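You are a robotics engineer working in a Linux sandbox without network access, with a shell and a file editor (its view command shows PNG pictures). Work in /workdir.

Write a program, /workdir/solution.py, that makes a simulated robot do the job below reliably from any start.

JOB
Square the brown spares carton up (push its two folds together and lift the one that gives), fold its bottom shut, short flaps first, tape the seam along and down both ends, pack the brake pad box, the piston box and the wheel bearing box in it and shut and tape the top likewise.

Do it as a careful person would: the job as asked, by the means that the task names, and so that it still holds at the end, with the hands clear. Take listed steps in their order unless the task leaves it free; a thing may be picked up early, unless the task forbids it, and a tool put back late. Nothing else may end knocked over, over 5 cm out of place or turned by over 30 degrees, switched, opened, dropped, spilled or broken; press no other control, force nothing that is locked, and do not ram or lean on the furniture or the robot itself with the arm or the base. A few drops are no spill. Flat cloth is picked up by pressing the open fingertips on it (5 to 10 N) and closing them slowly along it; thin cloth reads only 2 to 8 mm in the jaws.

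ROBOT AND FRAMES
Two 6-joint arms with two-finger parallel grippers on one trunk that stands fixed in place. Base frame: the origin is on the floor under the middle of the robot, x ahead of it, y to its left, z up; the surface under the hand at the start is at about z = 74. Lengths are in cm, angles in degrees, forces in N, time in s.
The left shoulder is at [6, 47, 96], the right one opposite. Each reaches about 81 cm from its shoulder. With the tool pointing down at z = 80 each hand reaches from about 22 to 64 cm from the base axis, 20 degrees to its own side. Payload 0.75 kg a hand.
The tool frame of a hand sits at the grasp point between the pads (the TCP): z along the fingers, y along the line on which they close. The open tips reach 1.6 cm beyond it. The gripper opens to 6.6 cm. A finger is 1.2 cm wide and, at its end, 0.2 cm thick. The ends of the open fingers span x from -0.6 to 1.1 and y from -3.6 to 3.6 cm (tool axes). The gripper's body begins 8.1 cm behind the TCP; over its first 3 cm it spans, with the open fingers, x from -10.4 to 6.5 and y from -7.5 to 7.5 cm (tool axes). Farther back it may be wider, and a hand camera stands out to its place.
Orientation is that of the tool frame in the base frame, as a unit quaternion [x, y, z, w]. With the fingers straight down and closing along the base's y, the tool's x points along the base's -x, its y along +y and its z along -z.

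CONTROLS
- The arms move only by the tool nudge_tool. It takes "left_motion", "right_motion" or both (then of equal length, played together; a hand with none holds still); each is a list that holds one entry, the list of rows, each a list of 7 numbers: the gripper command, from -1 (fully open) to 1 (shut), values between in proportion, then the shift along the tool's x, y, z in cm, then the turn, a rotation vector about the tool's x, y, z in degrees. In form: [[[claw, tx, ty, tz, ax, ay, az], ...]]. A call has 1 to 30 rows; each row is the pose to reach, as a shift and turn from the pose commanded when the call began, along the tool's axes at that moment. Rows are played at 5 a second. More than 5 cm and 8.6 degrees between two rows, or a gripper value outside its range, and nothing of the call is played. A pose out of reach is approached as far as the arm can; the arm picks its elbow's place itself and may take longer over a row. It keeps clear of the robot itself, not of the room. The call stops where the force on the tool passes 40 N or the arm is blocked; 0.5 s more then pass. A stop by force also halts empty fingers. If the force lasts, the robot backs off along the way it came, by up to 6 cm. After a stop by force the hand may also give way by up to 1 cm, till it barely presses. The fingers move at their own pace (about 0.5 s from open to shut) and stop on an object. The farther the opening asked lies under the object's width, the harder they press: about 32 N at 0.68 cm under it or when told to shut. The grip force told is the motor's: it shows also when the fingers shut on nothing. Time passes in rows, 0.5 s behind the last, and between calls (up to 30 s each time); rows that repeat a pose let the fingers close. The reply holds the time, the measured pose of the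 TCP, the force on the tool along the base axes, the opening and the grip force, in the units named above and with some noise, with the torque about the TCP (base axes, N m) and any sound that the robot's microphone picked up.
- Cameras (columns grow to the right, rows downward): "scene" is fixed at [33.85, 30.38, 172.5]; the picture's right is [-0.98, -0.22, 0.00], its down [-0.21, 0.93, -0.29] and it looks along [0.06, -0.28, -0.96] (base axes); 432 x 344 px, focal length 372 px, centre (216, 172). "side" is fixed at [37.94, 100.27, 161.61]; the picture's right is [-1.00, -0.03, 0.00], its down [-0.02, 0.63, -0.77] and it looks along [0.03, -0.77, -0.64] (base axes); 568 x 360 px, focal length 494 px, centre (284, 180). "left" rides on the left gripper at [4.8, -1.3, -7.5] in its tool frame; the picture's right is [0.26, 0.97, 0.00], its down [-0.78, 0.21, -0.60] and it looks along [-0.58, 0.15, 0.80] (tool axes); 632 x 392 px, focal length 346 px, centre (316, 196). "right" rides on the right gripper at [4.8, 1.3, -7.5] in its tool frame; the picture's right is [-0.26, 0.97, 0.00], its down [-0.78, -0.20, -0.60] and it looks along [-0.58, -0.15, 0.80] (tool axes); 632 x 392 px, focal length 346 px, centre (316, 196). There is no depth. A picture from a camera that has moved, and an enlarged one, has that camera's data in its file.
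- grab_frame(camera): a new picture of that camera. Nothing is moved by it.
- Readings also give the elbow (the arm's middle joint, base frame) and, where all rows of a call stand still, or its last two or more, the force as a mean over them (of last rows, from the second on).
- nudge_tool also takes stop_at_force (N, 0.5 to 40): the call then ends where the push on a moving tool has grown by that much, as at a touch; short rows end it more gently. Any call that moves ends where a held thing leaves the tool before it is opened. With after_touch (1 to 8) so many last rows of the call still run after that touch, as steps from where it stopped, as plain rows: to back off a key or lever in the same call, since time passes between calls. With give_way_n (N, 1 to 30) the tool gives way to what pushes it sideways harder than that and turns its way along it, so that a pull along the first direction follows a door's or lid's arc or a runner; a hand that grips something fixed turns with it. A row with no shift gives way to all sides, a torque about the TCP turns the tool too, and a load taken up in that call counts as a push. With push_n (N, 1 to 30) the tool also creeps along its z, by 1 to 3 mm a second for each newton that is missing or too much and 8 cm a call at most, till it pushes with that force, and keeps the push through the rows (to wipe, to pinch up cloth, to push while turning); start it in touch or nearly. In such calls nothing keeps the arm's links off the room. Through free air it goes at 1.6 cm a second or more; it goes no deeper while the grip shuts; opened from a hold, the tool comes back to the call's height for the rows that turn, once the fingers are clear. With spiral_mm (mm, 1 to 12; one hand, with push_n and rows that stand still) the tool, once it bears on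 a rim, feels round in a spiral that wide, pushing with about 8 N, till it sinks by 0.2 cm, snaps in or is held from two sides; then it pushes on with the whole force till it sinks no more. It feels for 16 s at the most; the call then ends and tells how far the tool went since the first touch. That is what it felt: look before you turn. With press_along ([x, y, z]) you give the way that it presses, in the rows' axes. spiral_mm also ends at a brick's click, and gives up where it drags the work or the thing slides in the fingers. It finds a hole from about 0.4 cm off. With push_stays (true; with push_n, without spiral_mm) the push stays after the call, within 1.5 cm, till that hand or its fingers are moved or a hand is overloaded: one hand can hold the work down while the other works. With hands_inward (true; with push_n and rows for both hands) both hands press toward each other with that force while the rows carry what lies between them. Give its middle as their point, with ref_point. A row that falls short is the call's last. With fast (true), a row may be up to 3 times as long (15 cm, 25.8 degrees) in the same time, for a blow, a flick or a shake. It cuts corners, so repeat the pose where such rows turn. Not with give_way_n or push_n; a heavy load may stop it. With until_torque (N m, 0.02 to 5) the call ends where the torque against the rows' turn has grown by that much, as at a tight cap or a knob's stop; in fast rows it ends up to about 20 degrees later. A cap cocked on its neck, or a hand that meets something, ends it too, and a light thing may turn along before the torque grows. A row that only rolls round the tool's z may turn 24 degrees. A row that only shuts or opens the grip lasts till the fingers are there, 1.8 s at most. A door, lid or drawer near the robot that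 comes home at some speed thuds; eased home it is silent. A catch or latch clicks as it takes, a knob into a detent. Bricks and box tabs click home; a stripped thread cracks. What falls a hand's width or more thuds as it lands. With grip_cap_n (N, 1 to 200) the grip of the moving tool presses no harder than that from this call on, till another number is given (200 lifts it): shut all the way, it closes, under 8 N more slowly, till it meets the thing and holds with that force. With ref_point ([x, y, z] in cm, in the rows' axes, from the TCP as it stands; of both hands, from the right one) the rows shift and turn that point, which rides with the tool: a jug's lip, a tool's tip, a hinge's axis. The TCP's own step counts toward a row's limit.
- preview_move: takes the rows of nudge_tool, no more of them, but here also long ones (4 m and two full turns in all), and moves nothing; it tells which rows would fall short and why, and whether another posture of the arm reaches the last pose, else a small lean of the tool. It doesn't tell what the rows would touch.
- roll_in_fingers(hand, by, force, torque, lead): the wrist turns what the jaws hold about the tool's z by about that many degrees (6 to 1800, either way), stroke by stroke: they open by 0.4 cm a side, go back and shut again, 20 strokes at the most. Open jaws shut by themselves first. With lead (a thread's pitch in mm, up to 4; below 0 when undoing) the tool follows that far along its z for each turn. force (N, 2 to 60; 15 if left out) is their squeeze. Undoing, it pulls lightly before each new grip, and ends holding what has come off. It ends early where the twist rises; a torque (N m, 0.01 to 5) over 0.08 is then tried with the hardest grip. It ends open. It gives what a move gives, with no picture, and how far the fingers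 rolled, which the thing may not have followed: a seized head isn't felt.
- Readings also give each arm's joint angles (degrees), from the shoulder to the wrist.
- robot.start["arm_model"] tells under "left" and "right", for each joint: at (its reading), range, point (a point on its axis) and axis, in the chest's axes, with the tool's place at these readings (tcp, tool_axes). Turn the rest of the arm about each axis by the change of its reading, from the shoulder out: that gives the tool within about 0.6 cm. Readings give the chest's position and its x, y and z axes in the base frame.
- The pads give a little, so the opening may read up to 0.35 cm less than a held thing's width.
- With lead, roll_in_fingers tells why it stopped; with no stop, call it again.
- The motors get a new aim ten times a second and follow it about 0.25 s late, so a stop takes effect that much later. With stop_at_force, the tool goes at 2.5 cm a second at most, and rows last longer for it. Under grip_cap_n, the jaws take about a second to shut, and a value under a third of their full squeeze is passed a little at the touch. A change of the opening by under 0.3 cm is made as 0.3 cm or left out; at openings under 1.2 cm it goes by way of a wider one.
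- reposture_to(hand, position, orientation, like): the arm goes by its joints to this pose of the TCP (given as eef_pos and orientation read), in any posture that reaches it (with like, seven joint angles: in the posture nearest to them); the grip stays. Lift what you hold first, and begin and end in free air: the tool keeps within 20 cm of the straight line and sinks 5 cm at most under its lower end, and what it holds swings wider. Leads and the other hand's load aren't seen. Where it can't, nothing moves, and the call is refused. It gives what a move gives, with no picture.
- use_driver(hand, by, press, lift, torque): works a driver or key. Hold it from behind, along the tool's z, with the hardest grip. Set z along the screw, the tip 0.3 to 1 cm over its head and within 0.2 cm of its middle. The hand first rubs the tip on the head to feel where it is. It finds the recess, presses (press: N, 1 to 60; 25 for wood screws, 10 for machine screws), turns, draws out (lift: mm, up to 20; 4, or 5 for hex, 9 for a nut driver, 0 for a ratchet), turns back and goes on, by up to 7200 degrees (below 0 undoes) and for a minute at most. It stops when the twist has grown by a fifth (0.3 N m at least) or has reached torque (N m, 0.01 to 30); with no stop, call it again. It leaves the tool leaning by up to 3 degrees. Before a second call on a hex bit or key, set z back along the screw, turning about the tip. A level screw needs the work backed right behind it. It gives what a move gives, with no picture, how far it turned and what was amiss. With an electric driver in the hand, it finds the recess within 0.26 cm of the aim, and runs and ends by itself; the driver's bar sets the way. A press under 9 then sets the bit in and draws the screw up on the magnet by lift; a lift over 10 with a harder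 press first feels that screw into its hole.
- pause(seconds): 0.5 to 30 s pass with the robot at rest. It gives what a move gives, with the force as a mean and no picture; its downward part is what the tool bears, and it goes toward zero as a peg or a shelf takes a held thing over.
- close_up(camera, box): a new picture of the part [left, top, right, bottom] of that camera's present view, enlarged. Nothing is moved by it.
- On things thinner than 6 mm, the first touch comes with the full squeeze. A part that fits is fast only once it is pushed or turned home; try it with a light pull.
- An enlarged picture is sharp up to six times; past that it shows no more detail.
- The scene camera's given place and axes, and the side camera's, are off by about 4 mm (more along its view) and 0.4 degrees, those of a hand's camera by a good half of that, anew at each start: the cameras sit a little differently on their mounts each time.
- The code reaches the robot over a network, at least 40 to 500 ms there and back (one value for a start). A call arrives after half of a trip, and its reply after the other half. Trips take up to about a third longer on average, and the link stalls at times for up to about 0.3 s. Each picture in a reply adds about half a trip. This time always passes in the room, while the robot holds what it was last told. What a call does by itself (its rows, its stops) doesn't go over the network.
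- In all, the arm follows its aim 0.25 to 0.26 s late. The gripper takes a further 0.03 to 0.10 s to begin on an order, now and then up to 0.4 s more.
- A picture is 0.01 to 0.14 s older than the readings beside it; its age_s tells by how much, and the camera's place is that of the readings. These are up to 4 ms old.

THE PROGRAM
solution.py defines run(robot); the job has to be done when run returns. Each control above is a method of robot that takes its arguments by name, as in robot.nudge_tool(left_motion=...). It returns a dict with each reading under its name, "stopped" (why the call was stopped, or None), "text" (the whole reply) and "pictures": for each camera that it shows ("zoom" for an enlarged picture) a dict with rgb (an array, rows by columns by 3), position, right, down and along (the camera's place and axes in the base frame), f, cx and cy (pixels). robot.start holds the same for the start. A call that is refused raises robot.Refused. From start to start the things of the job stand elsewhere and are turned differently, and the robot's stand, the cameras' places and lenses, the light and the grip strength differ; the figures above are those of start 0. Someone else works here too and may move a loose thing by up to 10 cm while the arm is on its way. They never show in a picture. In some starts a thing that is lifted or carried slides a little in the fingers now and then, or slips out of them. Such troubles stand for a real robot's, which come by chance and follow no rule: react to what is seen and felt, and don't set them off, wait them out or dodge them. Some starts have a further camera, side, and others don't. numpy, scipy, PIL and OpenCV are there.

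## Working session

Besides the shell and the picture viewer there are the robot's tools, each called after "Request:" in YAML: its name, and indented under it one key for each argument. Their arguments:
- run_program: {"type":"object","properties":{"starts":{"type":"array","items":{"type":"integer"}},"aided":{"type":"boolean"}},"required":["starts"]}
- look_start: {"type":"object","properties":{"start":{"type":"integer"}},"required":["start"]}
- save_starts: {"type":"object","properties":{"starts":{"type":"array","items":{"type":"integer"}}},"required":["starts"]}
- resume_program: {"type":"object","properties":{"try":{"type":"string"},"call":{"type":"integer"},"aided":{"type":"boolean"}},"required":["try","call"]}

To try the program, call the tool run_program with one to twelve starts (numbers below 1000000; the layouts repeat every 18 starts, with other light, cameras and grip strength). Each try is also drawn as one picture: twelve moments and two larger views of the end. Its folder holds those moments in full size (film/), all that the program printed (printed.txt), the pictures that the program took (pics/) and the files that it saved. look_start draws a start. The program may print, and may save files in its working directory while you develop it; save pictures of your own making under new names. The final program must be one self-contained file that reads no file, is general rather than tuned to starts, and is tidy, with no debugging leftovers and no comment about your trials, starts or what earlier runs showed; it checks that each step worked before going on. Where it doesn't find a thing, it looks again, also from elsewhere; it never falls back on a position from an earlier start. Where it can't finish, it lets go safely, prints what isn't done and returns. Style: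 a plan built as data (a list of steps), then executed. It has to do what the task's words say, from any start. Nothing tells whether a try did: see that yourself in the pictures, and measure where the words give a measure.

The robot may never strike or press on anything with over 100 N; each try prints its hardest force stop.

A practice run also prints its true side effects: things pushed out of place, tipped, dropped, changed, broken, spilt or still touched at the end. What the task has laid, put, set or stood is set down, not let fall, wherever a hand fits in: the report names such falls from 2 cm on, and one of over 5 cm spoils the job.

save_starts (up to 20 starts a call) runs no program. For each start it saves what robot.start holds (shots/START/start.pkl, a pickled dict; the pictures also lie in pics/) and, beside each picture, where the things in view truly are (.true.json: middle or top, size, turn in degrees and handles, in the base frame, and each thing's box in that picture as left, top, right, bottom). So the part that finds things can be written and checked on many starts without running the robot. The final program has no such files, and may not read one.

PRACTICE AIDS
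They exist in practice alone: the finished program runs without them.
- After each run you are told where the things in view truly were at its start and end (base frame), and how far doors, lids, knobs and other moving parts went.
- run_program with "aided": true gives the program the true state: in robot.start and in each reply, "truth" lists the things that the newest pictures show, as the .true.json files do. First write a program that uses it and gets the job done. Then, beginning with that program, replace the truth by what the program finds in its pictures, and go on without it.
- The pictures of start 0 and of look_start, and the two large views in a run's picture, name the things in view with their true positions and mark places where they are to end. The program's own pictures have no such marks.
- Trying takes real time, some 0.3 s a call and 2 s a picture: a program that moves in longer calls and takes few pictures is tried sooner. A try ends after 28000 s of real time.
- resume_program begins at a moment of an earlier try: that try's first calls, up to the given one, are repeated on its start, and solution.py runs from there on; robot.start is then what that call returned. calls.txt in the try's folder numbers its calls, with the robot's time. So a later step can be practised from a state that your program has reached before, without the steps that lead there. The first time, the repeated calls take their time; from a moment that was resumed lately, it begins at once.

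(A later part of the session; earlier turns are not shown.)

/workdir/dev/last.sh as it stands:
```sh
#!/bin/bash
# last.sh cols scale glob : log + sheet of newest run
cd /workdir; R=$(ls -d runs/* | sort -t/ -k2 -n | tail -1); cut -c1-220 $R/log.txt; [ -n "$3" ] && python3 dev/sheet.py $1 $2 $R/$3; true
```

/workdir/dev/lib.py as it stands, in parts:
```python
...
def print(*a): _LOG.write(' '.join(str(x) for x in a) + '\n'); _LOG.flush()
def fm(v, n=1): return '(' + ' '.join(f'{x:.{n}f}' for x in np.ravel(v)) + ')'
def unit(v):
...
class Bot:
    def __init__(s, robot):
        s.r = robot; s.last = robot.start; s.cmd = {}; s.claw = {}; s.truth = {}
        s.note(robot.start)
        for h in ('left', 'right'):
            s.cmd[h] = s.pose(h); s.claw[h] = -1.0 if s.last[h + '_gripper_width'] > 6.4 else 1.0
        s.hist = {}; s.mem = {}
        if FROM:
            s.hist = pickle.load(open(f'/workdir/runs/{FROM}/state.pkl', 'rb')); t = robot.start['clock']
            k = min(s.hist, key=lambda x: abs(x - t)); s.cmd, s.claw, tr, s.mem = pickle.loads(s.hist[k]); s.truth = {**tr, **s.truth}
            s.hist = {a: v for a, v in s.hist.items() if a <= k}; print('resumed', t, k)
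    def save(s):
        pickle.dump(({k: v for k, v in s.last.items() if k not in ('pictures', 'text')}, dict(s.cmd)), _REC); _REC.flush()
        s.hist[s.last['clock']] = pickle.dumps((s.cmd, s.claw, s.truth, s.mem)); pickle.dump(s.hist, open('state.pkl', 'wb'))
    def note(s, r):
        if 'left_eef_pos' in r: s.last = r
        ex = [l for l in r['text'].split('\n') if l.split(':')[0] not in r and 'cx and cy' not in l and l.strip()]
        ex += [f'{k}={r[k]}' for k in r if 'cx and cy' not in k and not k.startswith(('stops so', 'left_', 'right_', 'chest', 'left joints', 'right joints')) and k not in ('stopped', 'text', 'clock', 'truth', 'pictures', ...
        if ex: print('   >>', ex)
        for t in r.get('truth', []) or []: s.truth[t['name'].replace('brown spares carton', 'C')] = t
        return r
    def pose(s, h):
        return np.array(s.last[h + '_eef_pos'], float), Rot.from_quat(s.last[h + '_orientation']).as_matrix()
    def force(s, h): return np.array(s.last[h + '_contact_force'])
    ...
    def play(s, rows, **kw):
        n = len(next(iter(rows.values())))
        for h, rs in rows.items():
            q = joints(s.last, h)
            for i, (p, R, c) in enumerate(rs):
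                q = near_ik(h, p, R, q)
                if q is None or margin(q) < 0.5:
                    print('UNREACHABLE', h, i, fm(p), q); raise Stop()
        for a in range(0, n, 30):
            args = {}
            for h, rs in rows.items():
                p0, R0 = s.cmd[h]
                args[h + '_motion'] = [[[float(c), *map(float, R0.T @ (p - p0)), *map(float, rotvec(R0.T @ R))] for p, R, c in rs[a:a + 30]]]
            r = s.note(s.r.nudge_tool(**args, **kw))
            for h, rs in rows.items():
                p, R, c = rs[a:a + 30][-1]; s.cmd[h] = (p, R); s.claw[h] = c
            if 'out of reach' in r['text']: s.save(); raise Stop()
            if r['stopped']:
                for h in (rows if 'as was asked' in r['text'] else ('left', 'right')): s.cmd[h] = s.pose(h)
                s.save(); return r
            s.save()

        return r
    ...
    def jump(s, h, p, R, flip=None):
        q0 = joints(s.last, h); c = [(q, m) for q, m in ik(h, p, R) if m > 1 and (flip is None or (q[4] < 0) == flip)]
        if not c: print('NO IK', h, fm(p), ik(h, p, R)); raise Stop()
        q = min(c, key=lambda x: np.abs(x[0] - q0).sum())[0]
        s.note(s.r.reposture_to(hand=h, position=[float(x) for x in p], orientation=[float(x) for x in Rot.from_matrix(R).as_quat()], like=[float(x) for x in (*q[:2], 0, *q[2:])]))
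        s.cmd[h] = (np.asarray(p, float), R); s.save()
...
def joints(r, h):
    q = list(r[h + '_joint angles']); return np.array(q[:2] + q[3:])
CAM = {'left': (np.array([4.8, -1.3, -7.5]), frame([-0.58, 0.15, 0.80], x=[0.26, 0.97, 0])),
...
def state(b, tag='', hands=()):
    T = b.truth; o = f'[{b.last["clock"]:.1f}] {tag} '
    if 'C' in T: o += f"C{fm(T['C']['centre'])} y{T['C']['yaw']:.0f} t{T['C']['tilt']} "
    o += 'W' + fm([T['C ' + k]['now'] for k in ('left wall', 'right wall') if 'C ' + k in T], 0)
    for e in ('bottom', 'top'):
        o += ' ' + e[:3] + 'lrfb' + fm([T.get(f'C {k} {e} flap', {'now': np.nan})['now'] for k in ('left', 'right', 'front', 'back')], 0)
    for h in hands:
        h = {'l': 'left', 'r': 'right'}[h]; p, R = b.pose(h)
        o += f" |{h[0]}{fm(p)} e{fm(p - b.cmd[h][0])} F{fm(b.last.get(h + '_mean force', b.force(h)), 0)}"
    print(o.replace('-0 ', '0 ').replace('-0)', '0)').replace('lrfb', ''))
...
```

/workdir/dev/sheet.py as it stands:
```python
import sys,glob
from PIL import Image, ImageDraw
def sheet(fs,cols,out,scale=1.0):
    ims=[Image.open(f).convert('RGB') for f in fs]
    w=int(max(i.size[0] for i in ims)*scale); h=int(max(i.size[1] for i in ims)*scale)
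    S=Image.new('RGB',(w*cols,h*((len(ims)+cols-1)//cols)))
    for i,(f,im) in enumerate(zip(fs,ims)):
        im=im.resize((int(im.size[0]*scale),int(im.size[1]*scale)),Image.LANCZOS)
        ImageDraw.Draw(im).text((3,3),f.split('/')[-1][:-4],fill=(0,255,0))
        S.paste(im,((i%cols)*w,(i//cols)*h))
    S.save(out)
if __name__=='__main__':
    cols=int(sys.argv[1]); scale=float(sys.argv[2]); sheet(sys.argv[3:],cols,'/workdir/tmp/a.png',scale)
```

View /workdir/tmp/a.png

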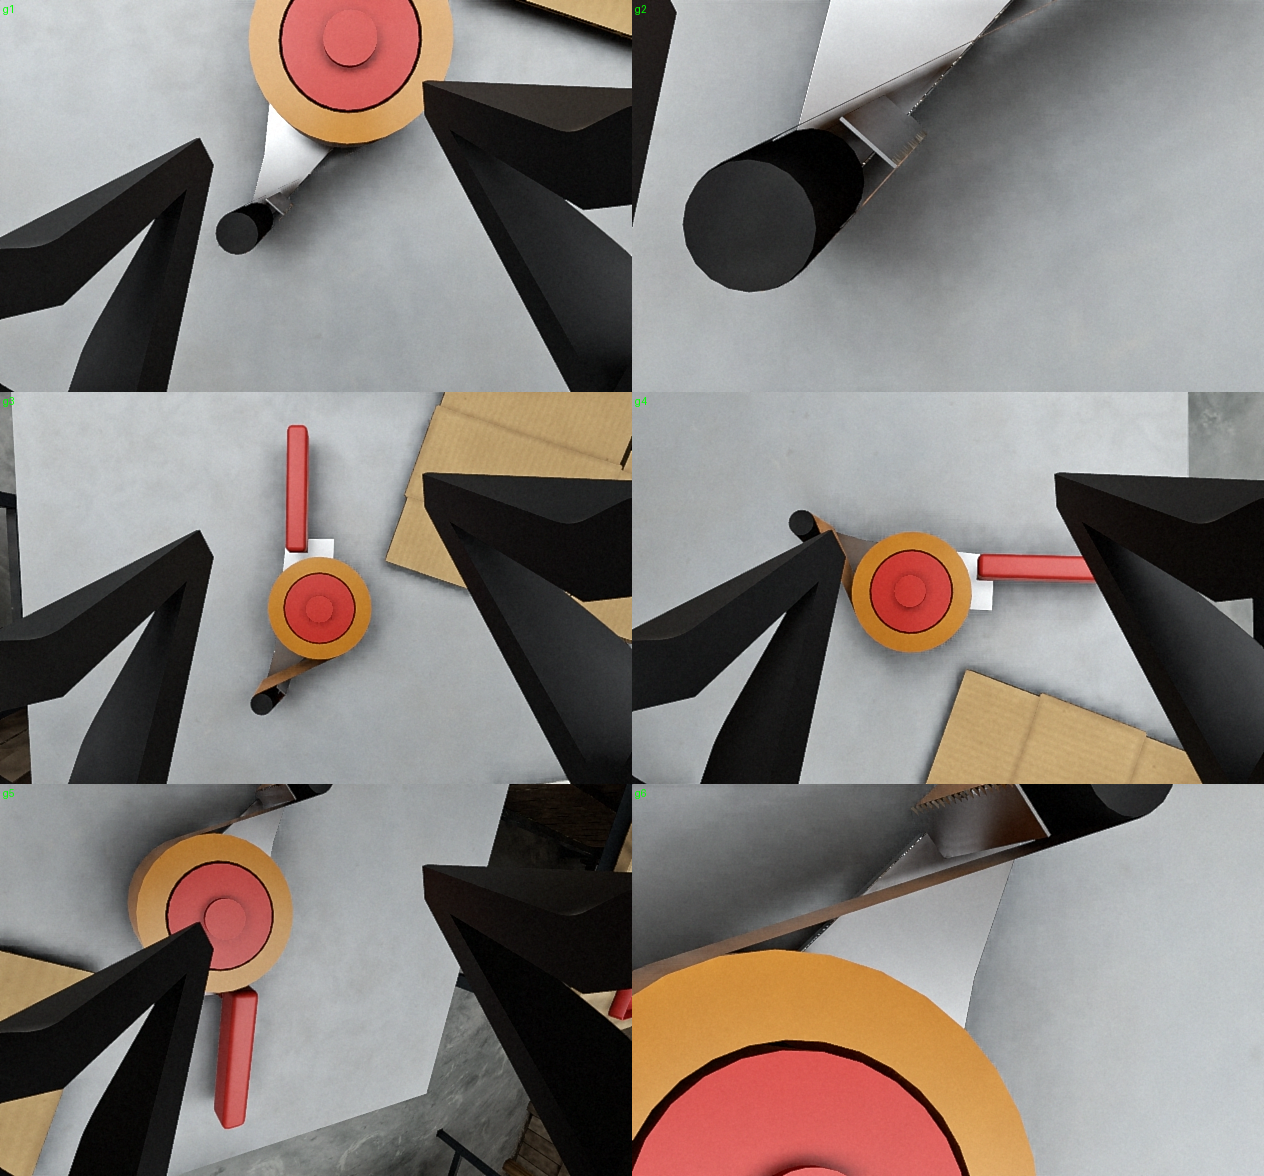

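```bash
cd /workdir && mkdir -p src && cat > src/a_geom.py <<'EOF'
import math
from collections import namedtuple

import cv2
import numpy as np
from scipy.spatial.transform import Rotation

# --------------------------------------------------------------------------- geometry
X, Y, Z = np.eye(3)


class Trouble(Exception):
    """A step could not be done."""


def vec(*values):
    return np.array(values, float)


def unit(v):
    return np.asarray(v, float) / np.linalg.norm(v)


def cross(a, b):
    return np.array([a[1] * b[2] - a[2] * b[1], a[2] * b[0] - a[0] * b[2], a[0] * b[1] - a[1] * b[0]])


def sin(degrees):
    return math.sin(math.radians(degrees))


def cos(degrees):
    return math.cos(math.radians(degrees))


def heading(v):
    return math.degrees(math.atan2(v[1], v[0]))


def wrap(degrees, period=360):
    return (degrees + period / 2) % period - period / 2


def turn(axis, degrees):
    return cv2.Rodrigues(unit(axis) * math.radians(degrees))[0]


def turn_by(vector):
    """Rotation matrix of a rotation vector in degrees."""
    return cv2.Rodrigues(np.radians(np.asarray(vector, float)))[0]


def turn_of(R):
    """Rotation vector, in degrees, of a rotation matrix."""
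    return np.degrees(Rotation.from_matrix(R).as_rotvec())


def about_y(degrees):
    c, s = cos(degrees), sin(degrees)
    return np.array([[c, 0, s], [0, 1, 0], [-s, 0, c]])


def about_z(degrees):
    c, s = cos(degrees), sin(degrees)
    return np.array([[c, -s, 0], [s, c, 0], [0, 0, 1]])


def frame(z, x=None, y=None):
    """Axes with the given z, and with x or y as near as can be to the given one."""
    z = unit(z)
    if x is None:
        x = cross(y, z)
    x = unit(x - z * (x @ z))
    return np.column_stack([x, cross(z, x), z])


def leaning(toward, degrees):
    """Tool axes: fingers down, their tips ahead by that angle, the hand camera behind them."""
    toward = unit(toward)
    return frame(toward * sin(degrees) - Z * cos(degrees), x=-toward * cos(degrees) - Z * sin(degrees))


DOWN = leaning(X, 0)

EOF
cat > src/b_arm.py <<'EOF'
# --------------------------------------------------------------------------- arms
HANDS = ('left', 'right')
OPEN, SHUT = -1.0, 1.0
TIP = vec(0.5, 0, 1.7)                      # middle of the shut fingertips, in tool axes
LIMITS = vec((-175, 175), (-104, 70), (2, 178), (-175, 175), (-105, 126), (-175, 175))
UPPER_ARM, FOREARM, WRIST = vec(6, 0, 30), 30.0, 20.0
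SAG = vec(0, 0.17, 0.14, 0.7, 0.35, 0)      # degrees that each joint gives per N m of the arm's weight
GIVE = vec(0.9, 0.38, 0.29, 0.72, 0.45, 3)  # degrees that each joint gives per N m from outside
STICK = vec(0.15, 0.2, 0.34, 0.13, 0.18, 0.08)
STICK_PER_LOAD = vec(0, 0.06, 0, 0, 0, 0)

# A waypoint: the point `at` of the tool goes to p, with the tool's axes R, pressing there with `force`.
Way = namedtuple('Way', 'p R claw force at', defaults=(None, None, None, None))


class Arm:
    """Kinematics of one arm, and the commands that bring its soft joints to a true pose."""

    def __init__(self, name, shoulder):
        self.name, self.shoulder = name, shoulder
        self.side = 1 if name == 'left' else -1
        self.offset = np.zeros(6)           # true joint angles less the readings
        self.mount = np.zeros(6)            # the hand camera's error on its mount: turn and shift
        self.lean = np.zeros(6)             # the side from which each joint's friction was taken up
        self.trim = np.zeros(6)
        self.force = np.zeros(3)
        self.at = np.zeros(3)
        self.load = None                    # mass and middle, in tool axes, of what is held
        self.claw = OPEN
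        self.read = self.aim = self.sent = None

    def links(self, q):
        """Joint axes, points on them, the TCP and the tool's axes."""
        s = -self.side
        waist = about_z(s * q[0])
        elbow = self.shoulder + waist @ about_y(q[1]) @ UPPER_ARM
        fore = waist @ about_y(q[1] + q[2])
        wrist = elbow + FOREARM * fore[:, 2]
        rolled = fore @ about_z(s * q[3])
        R = rolled @ about_y(q[4]) @ about_z(s * q[5])
        axes = np.array([s * Z, waist[:, 1], waist[:, 1], s * fore[:, 2], rolled[:, 1], s * R[:, 2]])
        points = np.array([self.shoulder, self.shoulder, elbow, wrist, wrist, wrist])
        return axes, points, wrist + WRIST * R[:, 2], R

    def pose_of(self, q):
        return self.links(q)[2:]

    def postures(self, p, R):
        """The joint angles that reach a pose, whatever their limits."""
        s = -self.side
        w = p - WRIST * R[:, 2] - self.shoulder
        a, d = np.linalg.norm(UPPER_ARM), np.linalg.norm(w)
        if not 5 < d < a + FOREARM - 0.01:
            return []
        crank = math.degrees(math.atan2(UPPER_ARM[0], UPPER_ARM[2]))
        bend = math.degrees(math.acos((d * d - a * a - FOREARM ** 2) / (2 * a * FOREARM)))
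        rise = math.degrees(math.atan2(math.hypot(w[0], w[1]), w[2])
                            - math.acos((d * d + a * a - FOREARM ** 2) / (2 * a * d)))
        M = (about_z(heading(w)) @ about_y(rise + bend)).T @ R
        pitch = math.degrees(math.acos(min(1.0, max(-1.0, M[2, 2]))))
        return [vec(s * heading(w), rise - crank, bend + crank, s * heading(k * M[:, 2]), k * pitch,
                    s * heading((-k * M[2, 0], k * M[2, 1]))) for k in (1, -1)]

    def nearest(self, p, R, q):
        options = [q + wrap(other - q) for other in self.postures(p, R)]
        return min(options, key=lambda other: np.abs(other - q).sum()) if options else None

    def room(self, q):
        """Degrees left before the nearest joint limit."""
        q = q - self.offset
        return min(np.min(q - LIMITS[:, 0]), np.min(LIMITS[:, 1] - q))

    @property
    def joints(self):
        return self.read + self.offset

    @property
    def pose(self):
        return self.pose_of(self.joints)

    def point(self, at):
        p, R = self.pose
        return p + R @ at

    def command_for(self, q, lean, force, at):
        """The pose to command so that the arm comes to rest at the true joint angles q."""
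        axes, points, p, R = self.links(q)

        def torques(place, push):
            return np.einsum('ij,ij->i', axes, np.cross(place - points, push)) / 100

        elbow, wrist = points[2], points[3]
        weight = np.zeros(6)
        for joints, mass, middle in ((2, 0.8, 0.3 * self.shoulder + 0.7 * elbow), (3, 0.73, 0.4 * elbow + 0.6 * wrist),
                                     (5, 0.12, wrist + 4 * R[:, 2]), (6, 0.6, wrist + R @ vec(-1, 0, 9.5))):
            weight[:joints] += torques(middle, -9.81 * mass * Z)[:joints]
        outside = torques(p + R @ at, -force)
        if self.load:
            outside += torques(p + R @ self.load[1], -9.81 * self.load[0] * Z)
        stick = STICK + STICK_PER_LOAD * np.abs(weight + outside)
        return self.pose_of(q - self.offset - SAG * weight - GIVE * outside + lean * stick + self.trim)


class Rig:
    """Both arms: turns waypoints into calls and keeps the books on what was commanded."""

    def __init__(self, robot):
        self.robot = robot
        self.arms = {hand: Arm(hand, vec(6, 47 * side, 96)) for hand, side in zip(HANDS, (1, -1))}
        self.take(robot.start)
        for arm in self.arms.values():
            self.resync(arm)

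    def take(self, reply):
        self.reply = reply
        for hand, arm in self.arms.items():
            angles = reply[hand + '_joint angles']
            rough = vec(*angles[:2], *angles[3:])
            exact = arm.nearest(*self.read_pose(hand), rough)
            arm.read = exact if exact is not None and np.abs(exact - rough).max() < 0.6 else rough
        return reply

    def read_pose(self, hand):
        return vec(*self.reply[hand + '_eef_pos']), Rotation.from_quat(self.reply[hand + '_orientation']).as_matrix()

    def resync(self, arm):
        arm.sent, arm.aim = self.read_pose(arm.name), arm.joints
        arm.trim, arm.lean, arm.force = np.zeros(6), np.zeros(6), np.zeros(3)

    def width(self, hand):
        return self.reply[hand + '_gripper_width']

    def rows_through(self, paths, speed, spin):
        """For each hand the rows (joints, claw, force, at) through its waypoints; the hands keep in step."""
        rows = {hand: [] for hand in paths}
        now = {hand: (self.arms[hand].aim, self.arms[hand].claw, self.arms[hand].force, self.arms[hand].at)
               for hand in paths}
        for leg in range(max(map(len, paths.values()))):
            legs, count = {}, 1
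            for hand, ways in paths.items():
                way = ways[leg] if leg < len(ways) else Way(None, force=now[hand][2], at=now[hand][3])
                at = np.zeros(3) if way.at is None else way.at
                p, R = self.arms[hand].pose_of(now[hand][0])
                start = p + R @ at
                shift = np.zeros(3) if way.p is None else way.p - start
                twist = np.zeros(3) if way.R is None else turn_of(way.R @ R.T)
                travel = np.linalg.norm(shift) + np.linalg.norm(at) * math.radians(np.linalg.norm(twist))
                count = max(count, math.ceil(travel / speed), math.ceil(np.linalg.norm(twist) / spin))
                legs[hand] = way, at, start, R, shift, twist
            for hand, (way, at, start, R, shift, twist) in legs.items():
                arm, (q, claw, force, _) = self.arms[hand], now[hand]
                claw = claw if way.claw is None else way.claw
                goal = np.zeros(3) if way.force is None else way.force
                for k in np.arange(1, count + 1) / count:
                    axes = turn_by(k * twist) @ R
                    q = arm.nearest(start + k * shift - axes @ at, axes, q)
                    if q is None or arm.room(q) < 1.5:
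                        raise Trouble(f'the {hand} arm cannot reach {np.round(start + k * shift)}')
                    rows[hand].append((q, claw, force + k * (goal - force), at))
                now[hand] = rows[hand][-1]
        return rows

    def move(self, paths, speed=3.0, spin=6.0, hold=0, **options):
        """Moves the hands through their waypoints, in cm and degrees a row."""
        rows = self.rows_through(paths, speed, spin)
        self.play({hand: steps + steps[-1:] * hold for hand, steps in rows.items()}, **options)

    def play(self, rows, **options):
        poses = {}
        for hand, steps in rows.items():
            arm, poses[hand] = self.arms[hand], []
            for q, claw, force, at in steps:
                arm.lean = np.clip(arm.lean + (q - arm.aim) / 0.08, -1, 1)
                arm.aim, arm.claw, arm.force, arm.at = q, claw, force, at
                poses[hand].append((*arm.command_for(q, arm.lean, force, at), claw))
        self.send(poses, **options)

    def send(self, poses, **options):
        """Sends commanded poses, split where a step would be too long for one row."""
        steps, last = [], {hand: self.arms[hand].sent for hand in poses}
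        for row in zip(*poses.values()):
            goal = dict(zip(poses, row))
            twist = {hand: turn_of(goal[hand][1] @ last[hand][1].T) for hand in goal}
            count = math.ceil(max(max(np.linalg.norm(goal[hand][0] - last[hand][0]) / 4.8,
                                      np.linalg.norm(twist[hand]) / 8.3, 0.1) for hand in goal))
            for k in np.arange(1, count + 1) / count:
                steps.append({hand: (last[hand][0] + k * (p - last[hand][0]), turn_by(k * twist[hand]) @ last[hand][1], claw)
                              for hand, (p, _, claw) in goal.items()})
            last = goal
        for first in range(0, len(steps), 30):
            batch, motion = steps[first:first + 30], {}
            for hand in poses:
                p0, R0 = self.arms[hand].sent
                motion[hand + '_motion'] = [[[float(v) for v in (claw, *R0.T @ (p - p0), *turn_of(R0.T @ R))]
                                             for p, R, claw in (step[hand] for step in batch)]]
                self.arms[hand].sent = batch[-1][hand][:2]
            reply = self.take(self.robot.nudge_tool(**motion, **options))
            if reply['stopped'] or 'out of reach' in reply['text']:
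                for hand in HANDS if reply['stopped'] else poses:
                    self.resync(self.arms[hand])
                raise Trouble(f"a move ended early: {reply['stopped'] or 'out of reach'}")

    def settle(self, *hands, within=0.15, tries=3):
        """Trims the commands of hands in free air until they stand where they were sent."""
        for _ in range(tries):
            rows = {}
            for hand in hands:
                arm = self.arms[hand]
                p, R = arm.pose_of(arm.aim)
                if np.linalg.norm(p + R @ arm.at - arm.point(arm.at)) > within:
                    miss = arm.aim - arm.joints
                    onward = miss * arm.lean > 0
                    arm.trim = arm.trim + np.where(onward, 0.8, 0.5) * miss
                    arm.lean = np.where(np.abs(miss) > 0.1, np.sign(miss), arm.lean)
                    rows[hand] = [(arm.aim, arm.claw, arm.force, arm.at)]
            if not rows:
                return
            self.play(rows)

    def swing(self, hand, q):
        """Takes an arm by its joints to the true joint angles q."""
        arm = self.arms[hand]
        arm.trim, arm.force, arm.at = np.zeros(6), np.zeros(3), np.zeros(3)
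        arm.lean = np.clip((q - arm.aim) / 0.08, -1, 1)
        p, R = arm.command_for(q, arm.lean, arm.force, arm.at)
        like = [float(v) for v in (*q[:2], 0, *q[2:])]
        reply = self.take(self.robot.reposture_to(hand=hand, position=p.tolist(), like=like,
                                                  orientation=Rotation.from_matrix(R).as_quat().tolist()))
        arm.sent, arm.aim = (p, R), q
        if reply['stopped'] or np.abs(arm.joints - q).max() > 8:
            self.resync(arm)
            raise Trouble(f'the {hand} arm did not reach its posture')

EOF
cat > dev/dev2.py <<'EOF'
# ---------------------------------------------------------------- dev helpers
import pickle, os, sys, time, traceback
from PIL import Image
np.set_printoptions(precision=2, suppress=True, linewidth=160)
_LOG = open('log.txt', 'w')
def print(*a): _LOG.write(' '.join(str(x) for x in a) + '\n'); _LOG.flush()
def fm(v, n=1): return '(' + ' '.join(f'{x:.{n}f}' for x in np.ravel(v)).replace('-0 ', '0 ') + ')'
FROM = None
OFF0 = {'left': vec(-0.94, -0.61, 0.69, 1.01, 1.82, -0.34), 'right': vec(-0.42, -0.25, 0.06, 3.29, 0.11, -1.60)}
CAMS = {'left': (vec(4.8, -1.3, -7.5), frame(vec(-0.58, 0.15, 0.80), x=vec(0.26, 0.97, 0))),
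        'right': (vec(4.8, 1.3, -7.5), frame(vec(-0.58, -0.15, 0.80), x=vec(-0.26, 0.97, 0)))}
def _box(x0, x1, y0, y1, z0, z1, n=4):
    return np.array([(x, y, z) for x in np.linspace(x0, x1, n) for y in np.linspace(y0, y1, n + 2) for z in (z0, z1)])
BODY = np.vstack([_box(-2, 2, -7.5, 7.5, -7.2, -9.7), _box(-11.4, -4, -2.5, 2.5, -9, -13.3), _box(4.2, 6.2, -3, 3, -7, -9), _box(-3, 3, -3, 3, -12, -20), _box(-2.8, 2.8, -2.6, 2.6, -4.6, -7)])
def boxdist(P, c, R, half):
    d = np.abs((P - c) @ R) - half
    return np.linalg.norm(np.maximum(d, 0), axis=1) + np.minimum(d.max(1), 0)
class Dev(Rig):
    def __init__(s, robot):
        s.truth = {}; s.hist = {}; s.mem = {}; s.ready = False; s.ignore = set()
        super().__init__(robot)
        if FROM:
            s.hist = pickle.load(open(f'/workdir/runs/{FROM}/state.pkl', 'rb')); t = robot.start['clock']
            k = min(s.hist, key=lambda x: abs(x - t)); arms, tr, s.mem = pickle.loads(s.hist[k]); s.truth = {**tr, **s.truth}
            for h in HANDS: s.arms[h].__dict__.update(arms[h])
            s.hist = {a: v for a, v in s.hist.items() if a <= k}; print('resumed', t, k); s.take(robot.start)
        else:
            for h in HANDS: s.arms[h].offset = OFF0[h].copy(); s.resync(s.arms[h])
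        s.ready = True
    def note(s, r):
        for t in r.get('truth', []) or []: s.truth[t['name'].replace('brown spares carton', 'C')] = t
        ex = [f'{k}={r[k]}' for k in r if 'cx and cy' not in k and not k.startswith(('stops so', 'left_', 'right_', 'chest', 'left joints', 'right joints')) and k not in ('stopped', 'text', 'clock', 'truth', 'pictures', 'arm_model', 'taken')]
        if ex: print('   >>', r.get('clock'), ex)
    def take(s, r):
        s.note(r); return super().take(r)
    def save(s):
        s.hist[s.reply['clock']] = pickle.dumps(({h: dict(a.__dict__) for h, a in s.arms.items()}, s.truth, s.mem)); pickle.dump(s.hist, open('state.pkl', 'wb'))
    def send(s, poses, **o):
        try: super().send(poses, **o)
        finally: s.save()
    def swing(s, h, q):
        super().swing(h, q); s.save()
    def play(s, rows, **o):
        for h, st in rows.items():
            worst = {}
            for q, *_ in st:
                p, R = s.arms[h].pose_of(q); P = p + BODY @ R.T; d = {'table': P[:, 2].min() - 74, 'robot': boxdist(P, vec(-3, 0, 63), np.eye(3), vec(20, 90, 20)).min()}
                for n, t in s.truth.items():
                    if n in s.ignore or 'size' not in t or 'centre' not in t or n == 'C': continue
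                    c = vec(*t['centre']); Rt = about_z(t['yaw'])
                    if 'gun' in n:
                        d[n] = min(boxdist(P, c + Rt @ vec(2.6, 1.25, 0), Rt, vec(4.5, 4.5, 2.9)).min(), boxdist(P, c + Rt @ vec(-9.4, -1.7, 0), Rt, vec(6, 1, 1.6)).min(), boxdist(P, c + Rt @ vec(12, -4, 0), Rt, vec(3.4, 2.3, 2.9)).min())
                    elif n == 'leaflet':
                        Rl = Rt @ turn(X, -28 if (Rt @ Y)[0] > 0 else 28); d[n] = boxdist(P, c - 2.7 * Rt[:, 1] * np.sign(Rt[0, 1]), Rl, vec(21, 0.2, 15)).min()
                    else: d[n] = boxdist(P, c, Rt, vec(*t['size']) / 2).min()
                for n, v in d.items(): worst[n] = min(worst.get(n, 99), v)
            bad = {n: round(v, 1) for n, v in worst.items() if v < 0.2}
            if bad:
                print('COLLISION', h, bad)
                if min(bad.values()) < -0.1: raise Trouble('collision')
        super().play(rows, **o)
    def go(s, left=None, right=None, **k): s.move({h: w for h, w in (('left', left), ('right', right)) if w}, **k)
    def jump(s, h, p, R, at=None, flip=None):
        a = s.arms[h]; p = np.asarray(p, float) - (0 if at is None else R @ at)
        c = [q for q in a.postures(p, R) if a.room(q) > 2 and (flip is None or (q[4] < 0) == flip)]
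        if not c: raise Trouble(f'no ik {h} {fm(p)} {a.postures(p, R)}')
        s.swing(h, min(c, key=lambda q: np.abs(q - a.aim).sum()))
    def pic(s, cam, name=None, box=None):
        r = s.robot.grab_frame(camera=cam) if box is None else s.robot.close_up(camera=cam, box=[int(b) for b in box]); s.note(r)
        p = r['pictures'][cam if box is None else 'zoom']
        if name: Image.fromarray(p['rgb']).save(name + '.png')
        return p
    def zoom(s, cam, Xp, half, name=None):
        p = s.mem.get(cam) if cam in ('scene', 'side') else None
        if p is None: p = s.mem[cam] = {k: (v.shape if k == 'rgb' else v) for k, v in s.pic(cam).items()}
        d = np.asarray(Xp) - p['position']; z = d @ p['along']; u = p['cx'] + p['f'] * (d @ p['right']) / z; v = p['cy'] + p['f'] * (d @ p['down']) / z
        H, W = p['rgb'][:2]; r = half * p['f'] / z; rw = r * W / H
        return s.pic(cam, name, [max(0, u - rw), max(0, v - r), min(W, u + rw), min(H, v + r)])
    def snap(s, name, Xp=(42, 0, 82), half=25):
        s.zoom('scene', Xp, half, name + 'a'); s.zoom('side', Xp, half, name + 'b')
    def state(s, tag='', hands=''):
        T = s.truth; o = f'[{s.reply["clock"]:.1f}] {tag} '
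        if 'C' in T: o += f"C{fm(T['C']['centre'])} y{T['C']['yaw']:.0f} t{T['C']['tilt']} "
        o += 'W' + fm([T['C ' + k]['now'] for k in ('left wall', 'right wall') if 'C ' + k in T][:1], 1)
        for e in ('bottom', 'top'):
            o += ' ' + e[0] + fm([T.get(f'C {k} {e} flap', {'now': np.nan})['now'] for k in ('left', 'right', 'front', 'back')], 0)
        for h in hands:
            h = {'l': 'left', 'r': 'right'}[h]; a = s.arms[h]; p, R = a.pose_of(a.aim); m = a.point(a.at)
            o += f" |{h[0]}{fm(m)} e{fm(m - p - R @ a.at)} F{fm(s.reply.get(h + '_mean force', s.reply[h + '_contact_force']), 0)}"
        print(o.replace('-0)', '0)'))
    def cframe(s):
        T = s.truth['C']; c = vec(*T['centre']); c[2] = 74; eL = about_z(T['yaw'])[:, 0]
        return c, eL, cross(Z, eL)
def look_pose(h, cam, target, down):
    R = frame(np.asarray(target, float) - cam, y=np.asarray(down, float)) @ CAMS[h][1].T
    return np.asarray(cam, float) - R @ CAMS[h][0], R
def run(robot):
    try: main(Dev(robot))
    except Trouble as e: print('TROUBLE', e, traceback.format_exc().split('in main')[0][-12:])
EOF
cat > dev/mk.sh <<'EOF'
#!/bin/bash
cd /workdir; cat src/a_geom.py src/b_arm.py dev/dev2.py "$@" > solution.py; python3 -m py_compile solution.py && echo ok
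EOF
cat > dev/e16.py <<'EOF'
def gunpose(b):
    t=b.truth['red tape gun']; return t
def main(b):
    b.go(left=[Way(vec(34,30,100),DOWN)],right=[Way(vec(30,-45,95),DOWN)]); b.pic('right'); b.state('','lr')
    t=gunpose(b); print(t); H=vec(*t['handles'][0]); g=H+vec(3.6,0,-1.0)
    b.go(right=[Way(g+6*Z,DOWN,0)]); b.state('','r'); b.settle('right'); b.state('','r')
    b.go(right=[Way(g,DOWN)],speed=1); b.state('','r'); b.settle('right'); b.state('','r')
    b.go(right=[Way(g,DOWN,SHUT)],hold=4); b.state('','r'); print(b.width('right'),b.reply['right_grasp_force']); b.pic('right','a0'); print(gunpose(b))
    b.ignore.add('red tape gun')
    b.go(right=[Way(g+3*Z,DOWN)],speed=0.5,hold=3); b.state('','r'); b.pic('right','a1'); print(gunpose(b),b.reply['right_moment'])
    b.take(b.robot.pause(seconds=5)); b.pic('right','a2'); print(gunpose(b),b.reply['right_moment'])
    b.go(right=[Way(g+3*Z-15*Y,DOWN)],speed=1.5,hold=3); b.state('','r'); b.pic('right','a3'); print(gunpose(b),b.reply['right_moment'])
    b.zoom('side',g+vec(8,-15,0),15,'a4')
    b.go(right=[Way(g-15*Y,DOWN)],speed=0.5,hold=1); b.go(right=[Way(None,None,0)],hold=3); b.go(right=[Way(g-15*Y+15*Z,DOWN)]); b.pic('right','a5'); print(gunpose(b))
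EOF
dev/mk.sh dev/e16.py
```

```text
ok
```

Request:
run_program:
  starts: [0]
  aided: true

```text
start 0: the program ran to its end; ended at 10 s after 6 calls; force stops 1, the hardest at 49 N; side effects: spares gun is still touched; picture: runs/026_start0/film.png
truly, at the start (base frame, cm): brown spares carton middle [44.7, -6.8, 74.2], turned -95.0 degrees; brake pad box middle [35.7, 30.8, 75.5], turned -66.0 degrees; brown spares carton inside top [40.2, -6.5, 81.8], turned -95.0 degrees; piston box middle [56.8, 17.9, 76.6], turned -100.0 degrees; wheel bearing box middle [49.8, 30.1, 75.4], turned -20.0 degrees; brown spares carton left bottom flap middle [36.5, -3.1, 74.8], turned to 0.0 degrees (shut 90.0, open 0.0); brown spares carton front bottom flap middle [35.8, -6.1, 74.2], turned to 0.0 degrees (shut 90.0, open 0.0); brown spares carton left wall middle [44.9, -3.8, 74.8], turned to 2.0 degrees (shut 90.0, open 0.0); brown spares carton back bottom flap middle [34.5, -21.0, 75.1], turned to 0.0 degrees (shut 90.0, open 0.0); brown spares carton back wall middle [43.3, -21.8, 75.1], turned to 178.0 degrees (shut 90.0, open 0.0); brown spares carton left top flap middle [53.4, -4.6, 74.8], turned to 0.0 degrees (shut 90.0, open 0.0); brown spares carton front top flap middle [53.5, -7.6, 74.2], turned to 0.0 degrees (shut 90.0, open 0.0); brown spares carton back top flap middle [52.2, -22.6, 75.1], turned to 0.0 degrees (shut 90.0, open 0.0); leaflet middle [71.5, -12.5, 87.3], turned -109.0 degrees
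truly, at the end (base frame, cm): brown spares carton middle [44.7, -6.8, 74.2], turned -95.0 degrees; brake pad box middle [35.7, 30.8, 75.5], turned -66.0 degrees; brown spares carton inside top [40.2, -6.5, 81.8], turned -95.0 degrees; piston box middle [56.8, 17.9, 76.6], turned -100.0 degrees; wheel bearing box middle [49.8, 30.1, 75.4], turned -20.0 degrees; red tape gun middle [45.6, -43.3, 77.1], turned 0.0 degrees; brown spares carton back wall middle [43.3, -21.8, 75.1], turned to 178.0 degrees (shut 90.0, open 0.0); brown spares carton back bottom flap middle [34.5, -21.0, 75.1], turned to 0.0 degrees (shut 90.0, open 0.0); brown spares carton back top flap middle [52.2, -22.6, 75.1], turned to 0.0 degrees (shut 90.0, open 0.0); brown spares carton front bottom flap middle [35.8, -6.1, 74.2], turned to 0.0 degrees (shut 90.0, open 0.0); brown spares carton front top flap middle [53.5, -7.6, 74.2], turned to 0.0 degrees (shut 90.0, open 0.0); brown spares carton left bottom flap middle [36.5, -3.1, 74.8], turned to 0.0 degrees (shut 90.0, open 0.0); brown spares carton left wall middle [44.9, -3.8, 74.8], turned to 2.0 degrees (shut 90.0, open 0.0); brown spares carton left top flap middle [53.4, -4.6, 74.8], turned to 0.0 degrees (shut 90.0, open 0.0)
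truly, parts that move: brown spares carton left bottom flap turns from 90 (shut) to 0 (open) degrees: 0 at the start, 0 to 0 on the way, 0 at the end; brown spares carton front bottom flap turns from 90 (shut) to 0 (open) degrees: 0 at the start, 0 to 0 on the way, 0 at the end; brown spares carton left wall turns from 90 (shut) to 0 (open) degrees: 2 at the start, 2 to 2 on the way, 2 at the end; brown spares carton back bottom flap turns from 90 (shut) to 0 (open) degrees: 0 at the start, 0 to 0 on the way, 0 at the end; brown spares carton back wall turns from 90 (shut) to 0 (open) degrees: 178 at the start, 178 to 178 on the way, 178 at the end; brown spares carton left top flap turns from 90 (shut) to 0 (open) degrees: 0 at the start, 0 to 0 on the way, 0 at the end; brown spares carton front top flap turns from 90 (shut) to 0 (open) degrees: 0 at the start, 0 to 0 on the way, 0 at the end; brown spares carton back top flap turns from 90 (shut) to 0 (open) degrees: 0 at the start, 0 to 0 on the way, 0 at the end
```

```bash
cd /workdir && dev/last.sh 3 0.7 'a*.png' | cut -c1-260
```

```text
[3.3]  C(44.7 -6.8 74.2) y-95 t0 W(2.0) b(0 0 0 0) t(0 nan 0 0) |l(34.1 29.9 100.5) e(0.1 -0.1 0.5) F(3 -2 1) |r(30.1 -44.8 95.4) e(0.1 0.2 0.4) F(4 1 1)
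{'name': 'red tape gun', 'centre': [44.4, -43.5, 76.9], 'size': [30.7, 12.5, 5.8], 'yaw': 0.0, 'tilt': 0, 'foot_top_z': [74.0, 79.8], 'handles': [[35.0, -45.2, 76.9]]}
[6.0]  C(44.7 -6.8 74.2) y-95 t0 W(2.0) b(0 0 0 0) t(0 nan 0 0) |r(38.8 -44.9 82.3) e(0.2 0.3 0.4) F(-4 -1 0)
[8.2]  C(44.7 -6.8 74.2) y-95 t0 W(2.0) b(0 0 0 0) t(0 nan 0 0) |r(38.6 -45.2 81.9) e(0.0 -0.0 -0.0) F(-1 1 1)
   >> 10.1 ['stopped in row 5 (right hand)=the force on the tool passed its limit at 49 N (the readings are from after the stop); the commanded pose is now the measured one']
TROUBLE a move ended early: stopped in row 5 (right hand): the force on the tool passed its limit at 49 N (the readings are from after the stop); the commanded pose is now the measured one , line 423, Traceback (most recent call last):
  File "/workdir/dev/sheet.py", line 13, in <module>
    cols=int(sys.argv[1]); scale=float(sys.argv[2]); sheet(sys.argv[3:],cols,'/workdir/tmp/a.png',scale)
                                                     ~~~~~^^^^^^^^^^^^^^^^^^^^^^^^^^^^^^^^^^^^^^^^^^^^^^
  File "/workdir/dev/sheet.py", line 4, in sheet
    ims=[Image.open(f).convert('RGB') for f in fs]
         ~~~~~~~~~~^^^
    fp = builtins.open(filename, "rb")
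FileNotFoundError: [Errno 2] No such file or directory: 'runs/026_start0/a*.png'
```

View /workdir/tmp/a.png

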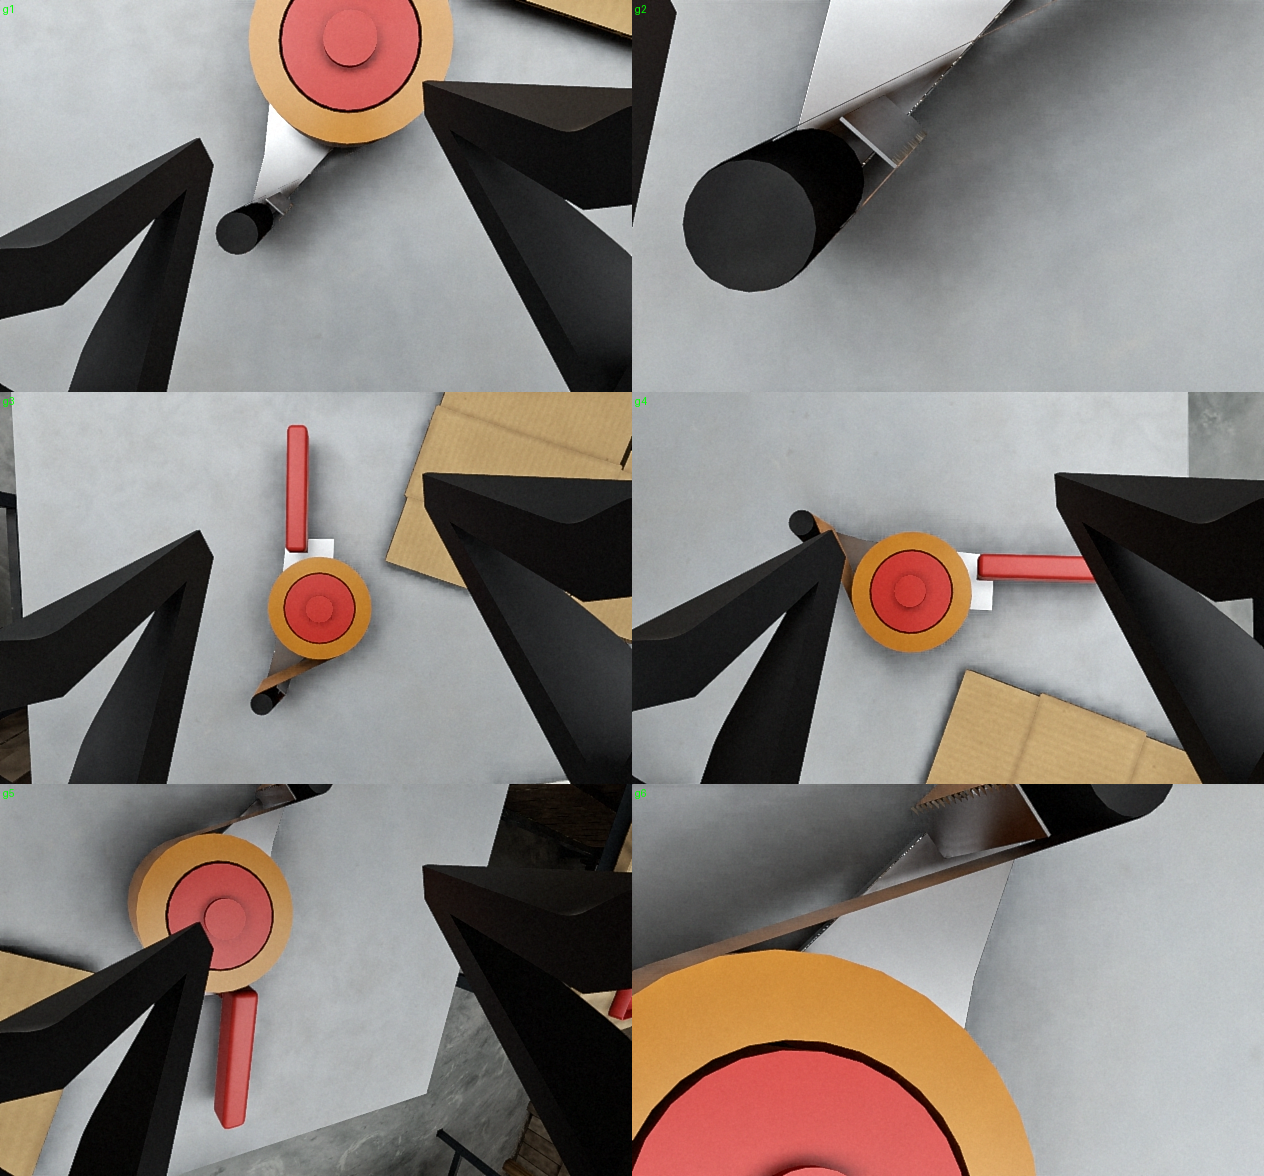

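```bash
cd /workdir && ls runs/026_start0/film runs/026_start0/pics; cat > dev/e17.py <<'EOF'
FROM='026_start0'
def main(b):
    b.state('','r'); b.pic('right','a0'); b.zoom('side',vec(39,-45,80),7,'a1'); b.zoom('scene',vec(39,-45,80),7,'a2')
    g=b.arms['right'].pose[0]
    cam=vec(36,-22,84); b.jump('left',*look_pose('left',cam,g,Z)); b.pic('left','a3')
EOF
dev/mk.sh dev/e17.py
```

```text
runs/026_start0/film:
00_0s.png
01_0s.png
02_0s.png
03_6s.png
04_6s.png
05_6s.png
06_6s.png
07_6s.png
08_6s.png
09_10s.png
10_10s.png
11_10s.png

runs/026_start0/pics:
000_left.json
000_left.png
000_right.json
000_right.png
000_scene.json
000_scene.png
000_side.json
000_side.png
002_right.json
002_right.png
ok
```

Request:
resume_program:
  try: "026_start0"
  call: 6
  aided: true

```text
start 0: the program ran to its end; ended at 13 s after 5 calls; force stops 1, the hardest at 49 N; side effects: spares gun is still touched; picture: runs/027_start0/film.png
truly, at the start (base frame, cm): brown spares carton middle [44.7, -6.8, 74.2], turned -95.0 degrees; brake pad box middle [35.7, 30.8, 75.5], turned -66.0 degrees; brown spares carton inside top [40.2, -6.5, 81.8], turned -95.0 degrees; piston box middle [56.8, 17.9, 76.6], turned -100.0 degrees; wheel bearing box middle [49.8, 30.1, 75.4], turned -20.0 degrees; brown spares carton left bottom flap middle [36.5, -3.1, 74.8], turned to 0.0 degrees (shut 90.0, open 0.0); brown spares carton front bottom flap middle [35.8, -6.1, 74.2], turned to 0.0 degrees (shut 90.0, open 0.0); brown spares carton left wall middle [44.9, -3.8, 74.8], turned to 2.0 degrees (shut 90.0, open 0.0); brown spares carton back bottom flap middle [34.5, -21.0, 75.1], turned to 0.0 degrees (shut 90.0, open 0.0); brown spares carton back wall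 middle [43.3, -21.8, 75.1], turned to 178.0 degrees (shut 90.0, open 0.0); brown spares carton left top flap middle [53.4, -4.6, 74.8], turned to 0.0 degrees (shut 90.0, open 0.0); brown spares carton front top flap middle [53.5, -7.6, 74.2], turned to 0.0 degrees (shut 90.0, open 0.0); brown spares carton back top flap middle [52.2, -22.6, 75.1], turned to 0.0 degrees (shut 90.0, open 0.0); leaflet middle [71.5, -12.5, 87.3], turned -109.0 degrees
truly, at the end (base frame, cm): brown spares carton middle [44.7, -6.8, 74.2], turned -95.0 degrees; brake pad box middle [35.7, 30.8, 75.5], turned -66.0 degrees; brown spares carton inside top [40.2, -6.5, 81.8], turned -95.0 degrees; piston box middle [56.8, 17.9, 76.6], turned -100.0 degrees; wheel bearing box middle [49.8, 30.1, 75.4], turned -20.0 degrees; red tape gun middle [45.7, -43.3, 77.0], turned 0.0 degrees; brown spares carton back wall middle [43.3, -21.8, 75.1], turned to 178.0 degrees (shut 90.0, open 0.0); brown spares carton back bottom flap middle [34.5, -21.0, 75.1], turned to 0.0 degrees (shut 90.0, open 0.0); brown spares carton back top flap middle [52.2, -22.6, 75.1], turned to 0.0 degrees (shut 90.0, open 0.0); brown spares carton front bottom flap middle [35.8, -6.1, 74.2], turned to 0.0 degrees (shut 90.0, open 0.0); brown spares carton front top flap middle [53.5, -7.6, 74.2], turned to 0.0 degrees (shut 90.0, open 0.0); brown spares carton left bottom flap middle [36.5, -3.1, 74.8], turned to 0.0 degrees (shut 90.0, open 0.0); brown spares carton left wall middle [44.9, -3.8, 74.8], turned to 2.0 degrees (shut 90.0, open 0.0); brown spares carton left top flap middle [53.4, -4.6, 74.8], turned to 0.0 degrees (shut 90.0, open 0.0)
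truly, parts that move: brown spares carton left bottom flap turns from 90 (shut) to 0 (open) degrees: 0 at the start, 0 to 0 on the way, 0 at the end; brown spares carton front bottom flap turns from 90 (shut) to 0 (open) degrees: 0 at the start, 0 to 0 on the way, 0 at the end; brown spares carton left wall turns from 90 (shut) to 0 (open) degrees: 2 at the start, 2 to 2 on the way, 2 at the end; brown spares carton back bottom flap turns from 90 (shut) to 0 (open) degrees: 0 at the start, 0 to 0 on the way, 0 at the end; brown spares carton back wall turns from 90 (shut) to 0 (open) degrees: 178 at the start, 178 to 178 on the way, 178 at the end; brown spares carton left top flap turns from 90 (shut) to 0 (open) degrees: 0 at the start, 0 to 0 on the way, 0 at the end; brown spares carton front top flap turns from 90 (shut) to 0 (open) degrees: 0 at the start, 0 to 0 on the way, 0 at the end; brown spares carton back top flap turns from 90 (shut) to 0 (open) degrees: 0 at the start, 0 to 0 on the way, 0 at the end
```

```bash
cd /workdir && rm tmp/a.png; dev/last.sh 2 0.9 'a*.png' | cut -c1-260
```

```text
   >> 10.1 ['stopped in row 5 (right hand)=the force on the tool passed its limit at 49 N (the readings are from after the stop); the commanded pose is now the measured one']
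resumed 10.1 10.1
   >> 10.1 ['stopped in row 5 (right hand)=the force on the tool passed its limit at 49 N (the readings are from after the stop); the commanded pose is now the measured one']
[10.1]  C(44.7 -6.8 74.2) y-95 t0 W(2.0) b(0 0 0 0) t(0 nan 0 0) |r(39.8 -45.1 80.2) e(-0.0 0.0 -0.0) F(2 1 3)
TROUBLE no ik left (37.5 -30.7 82.1) [] , line 421, 
```

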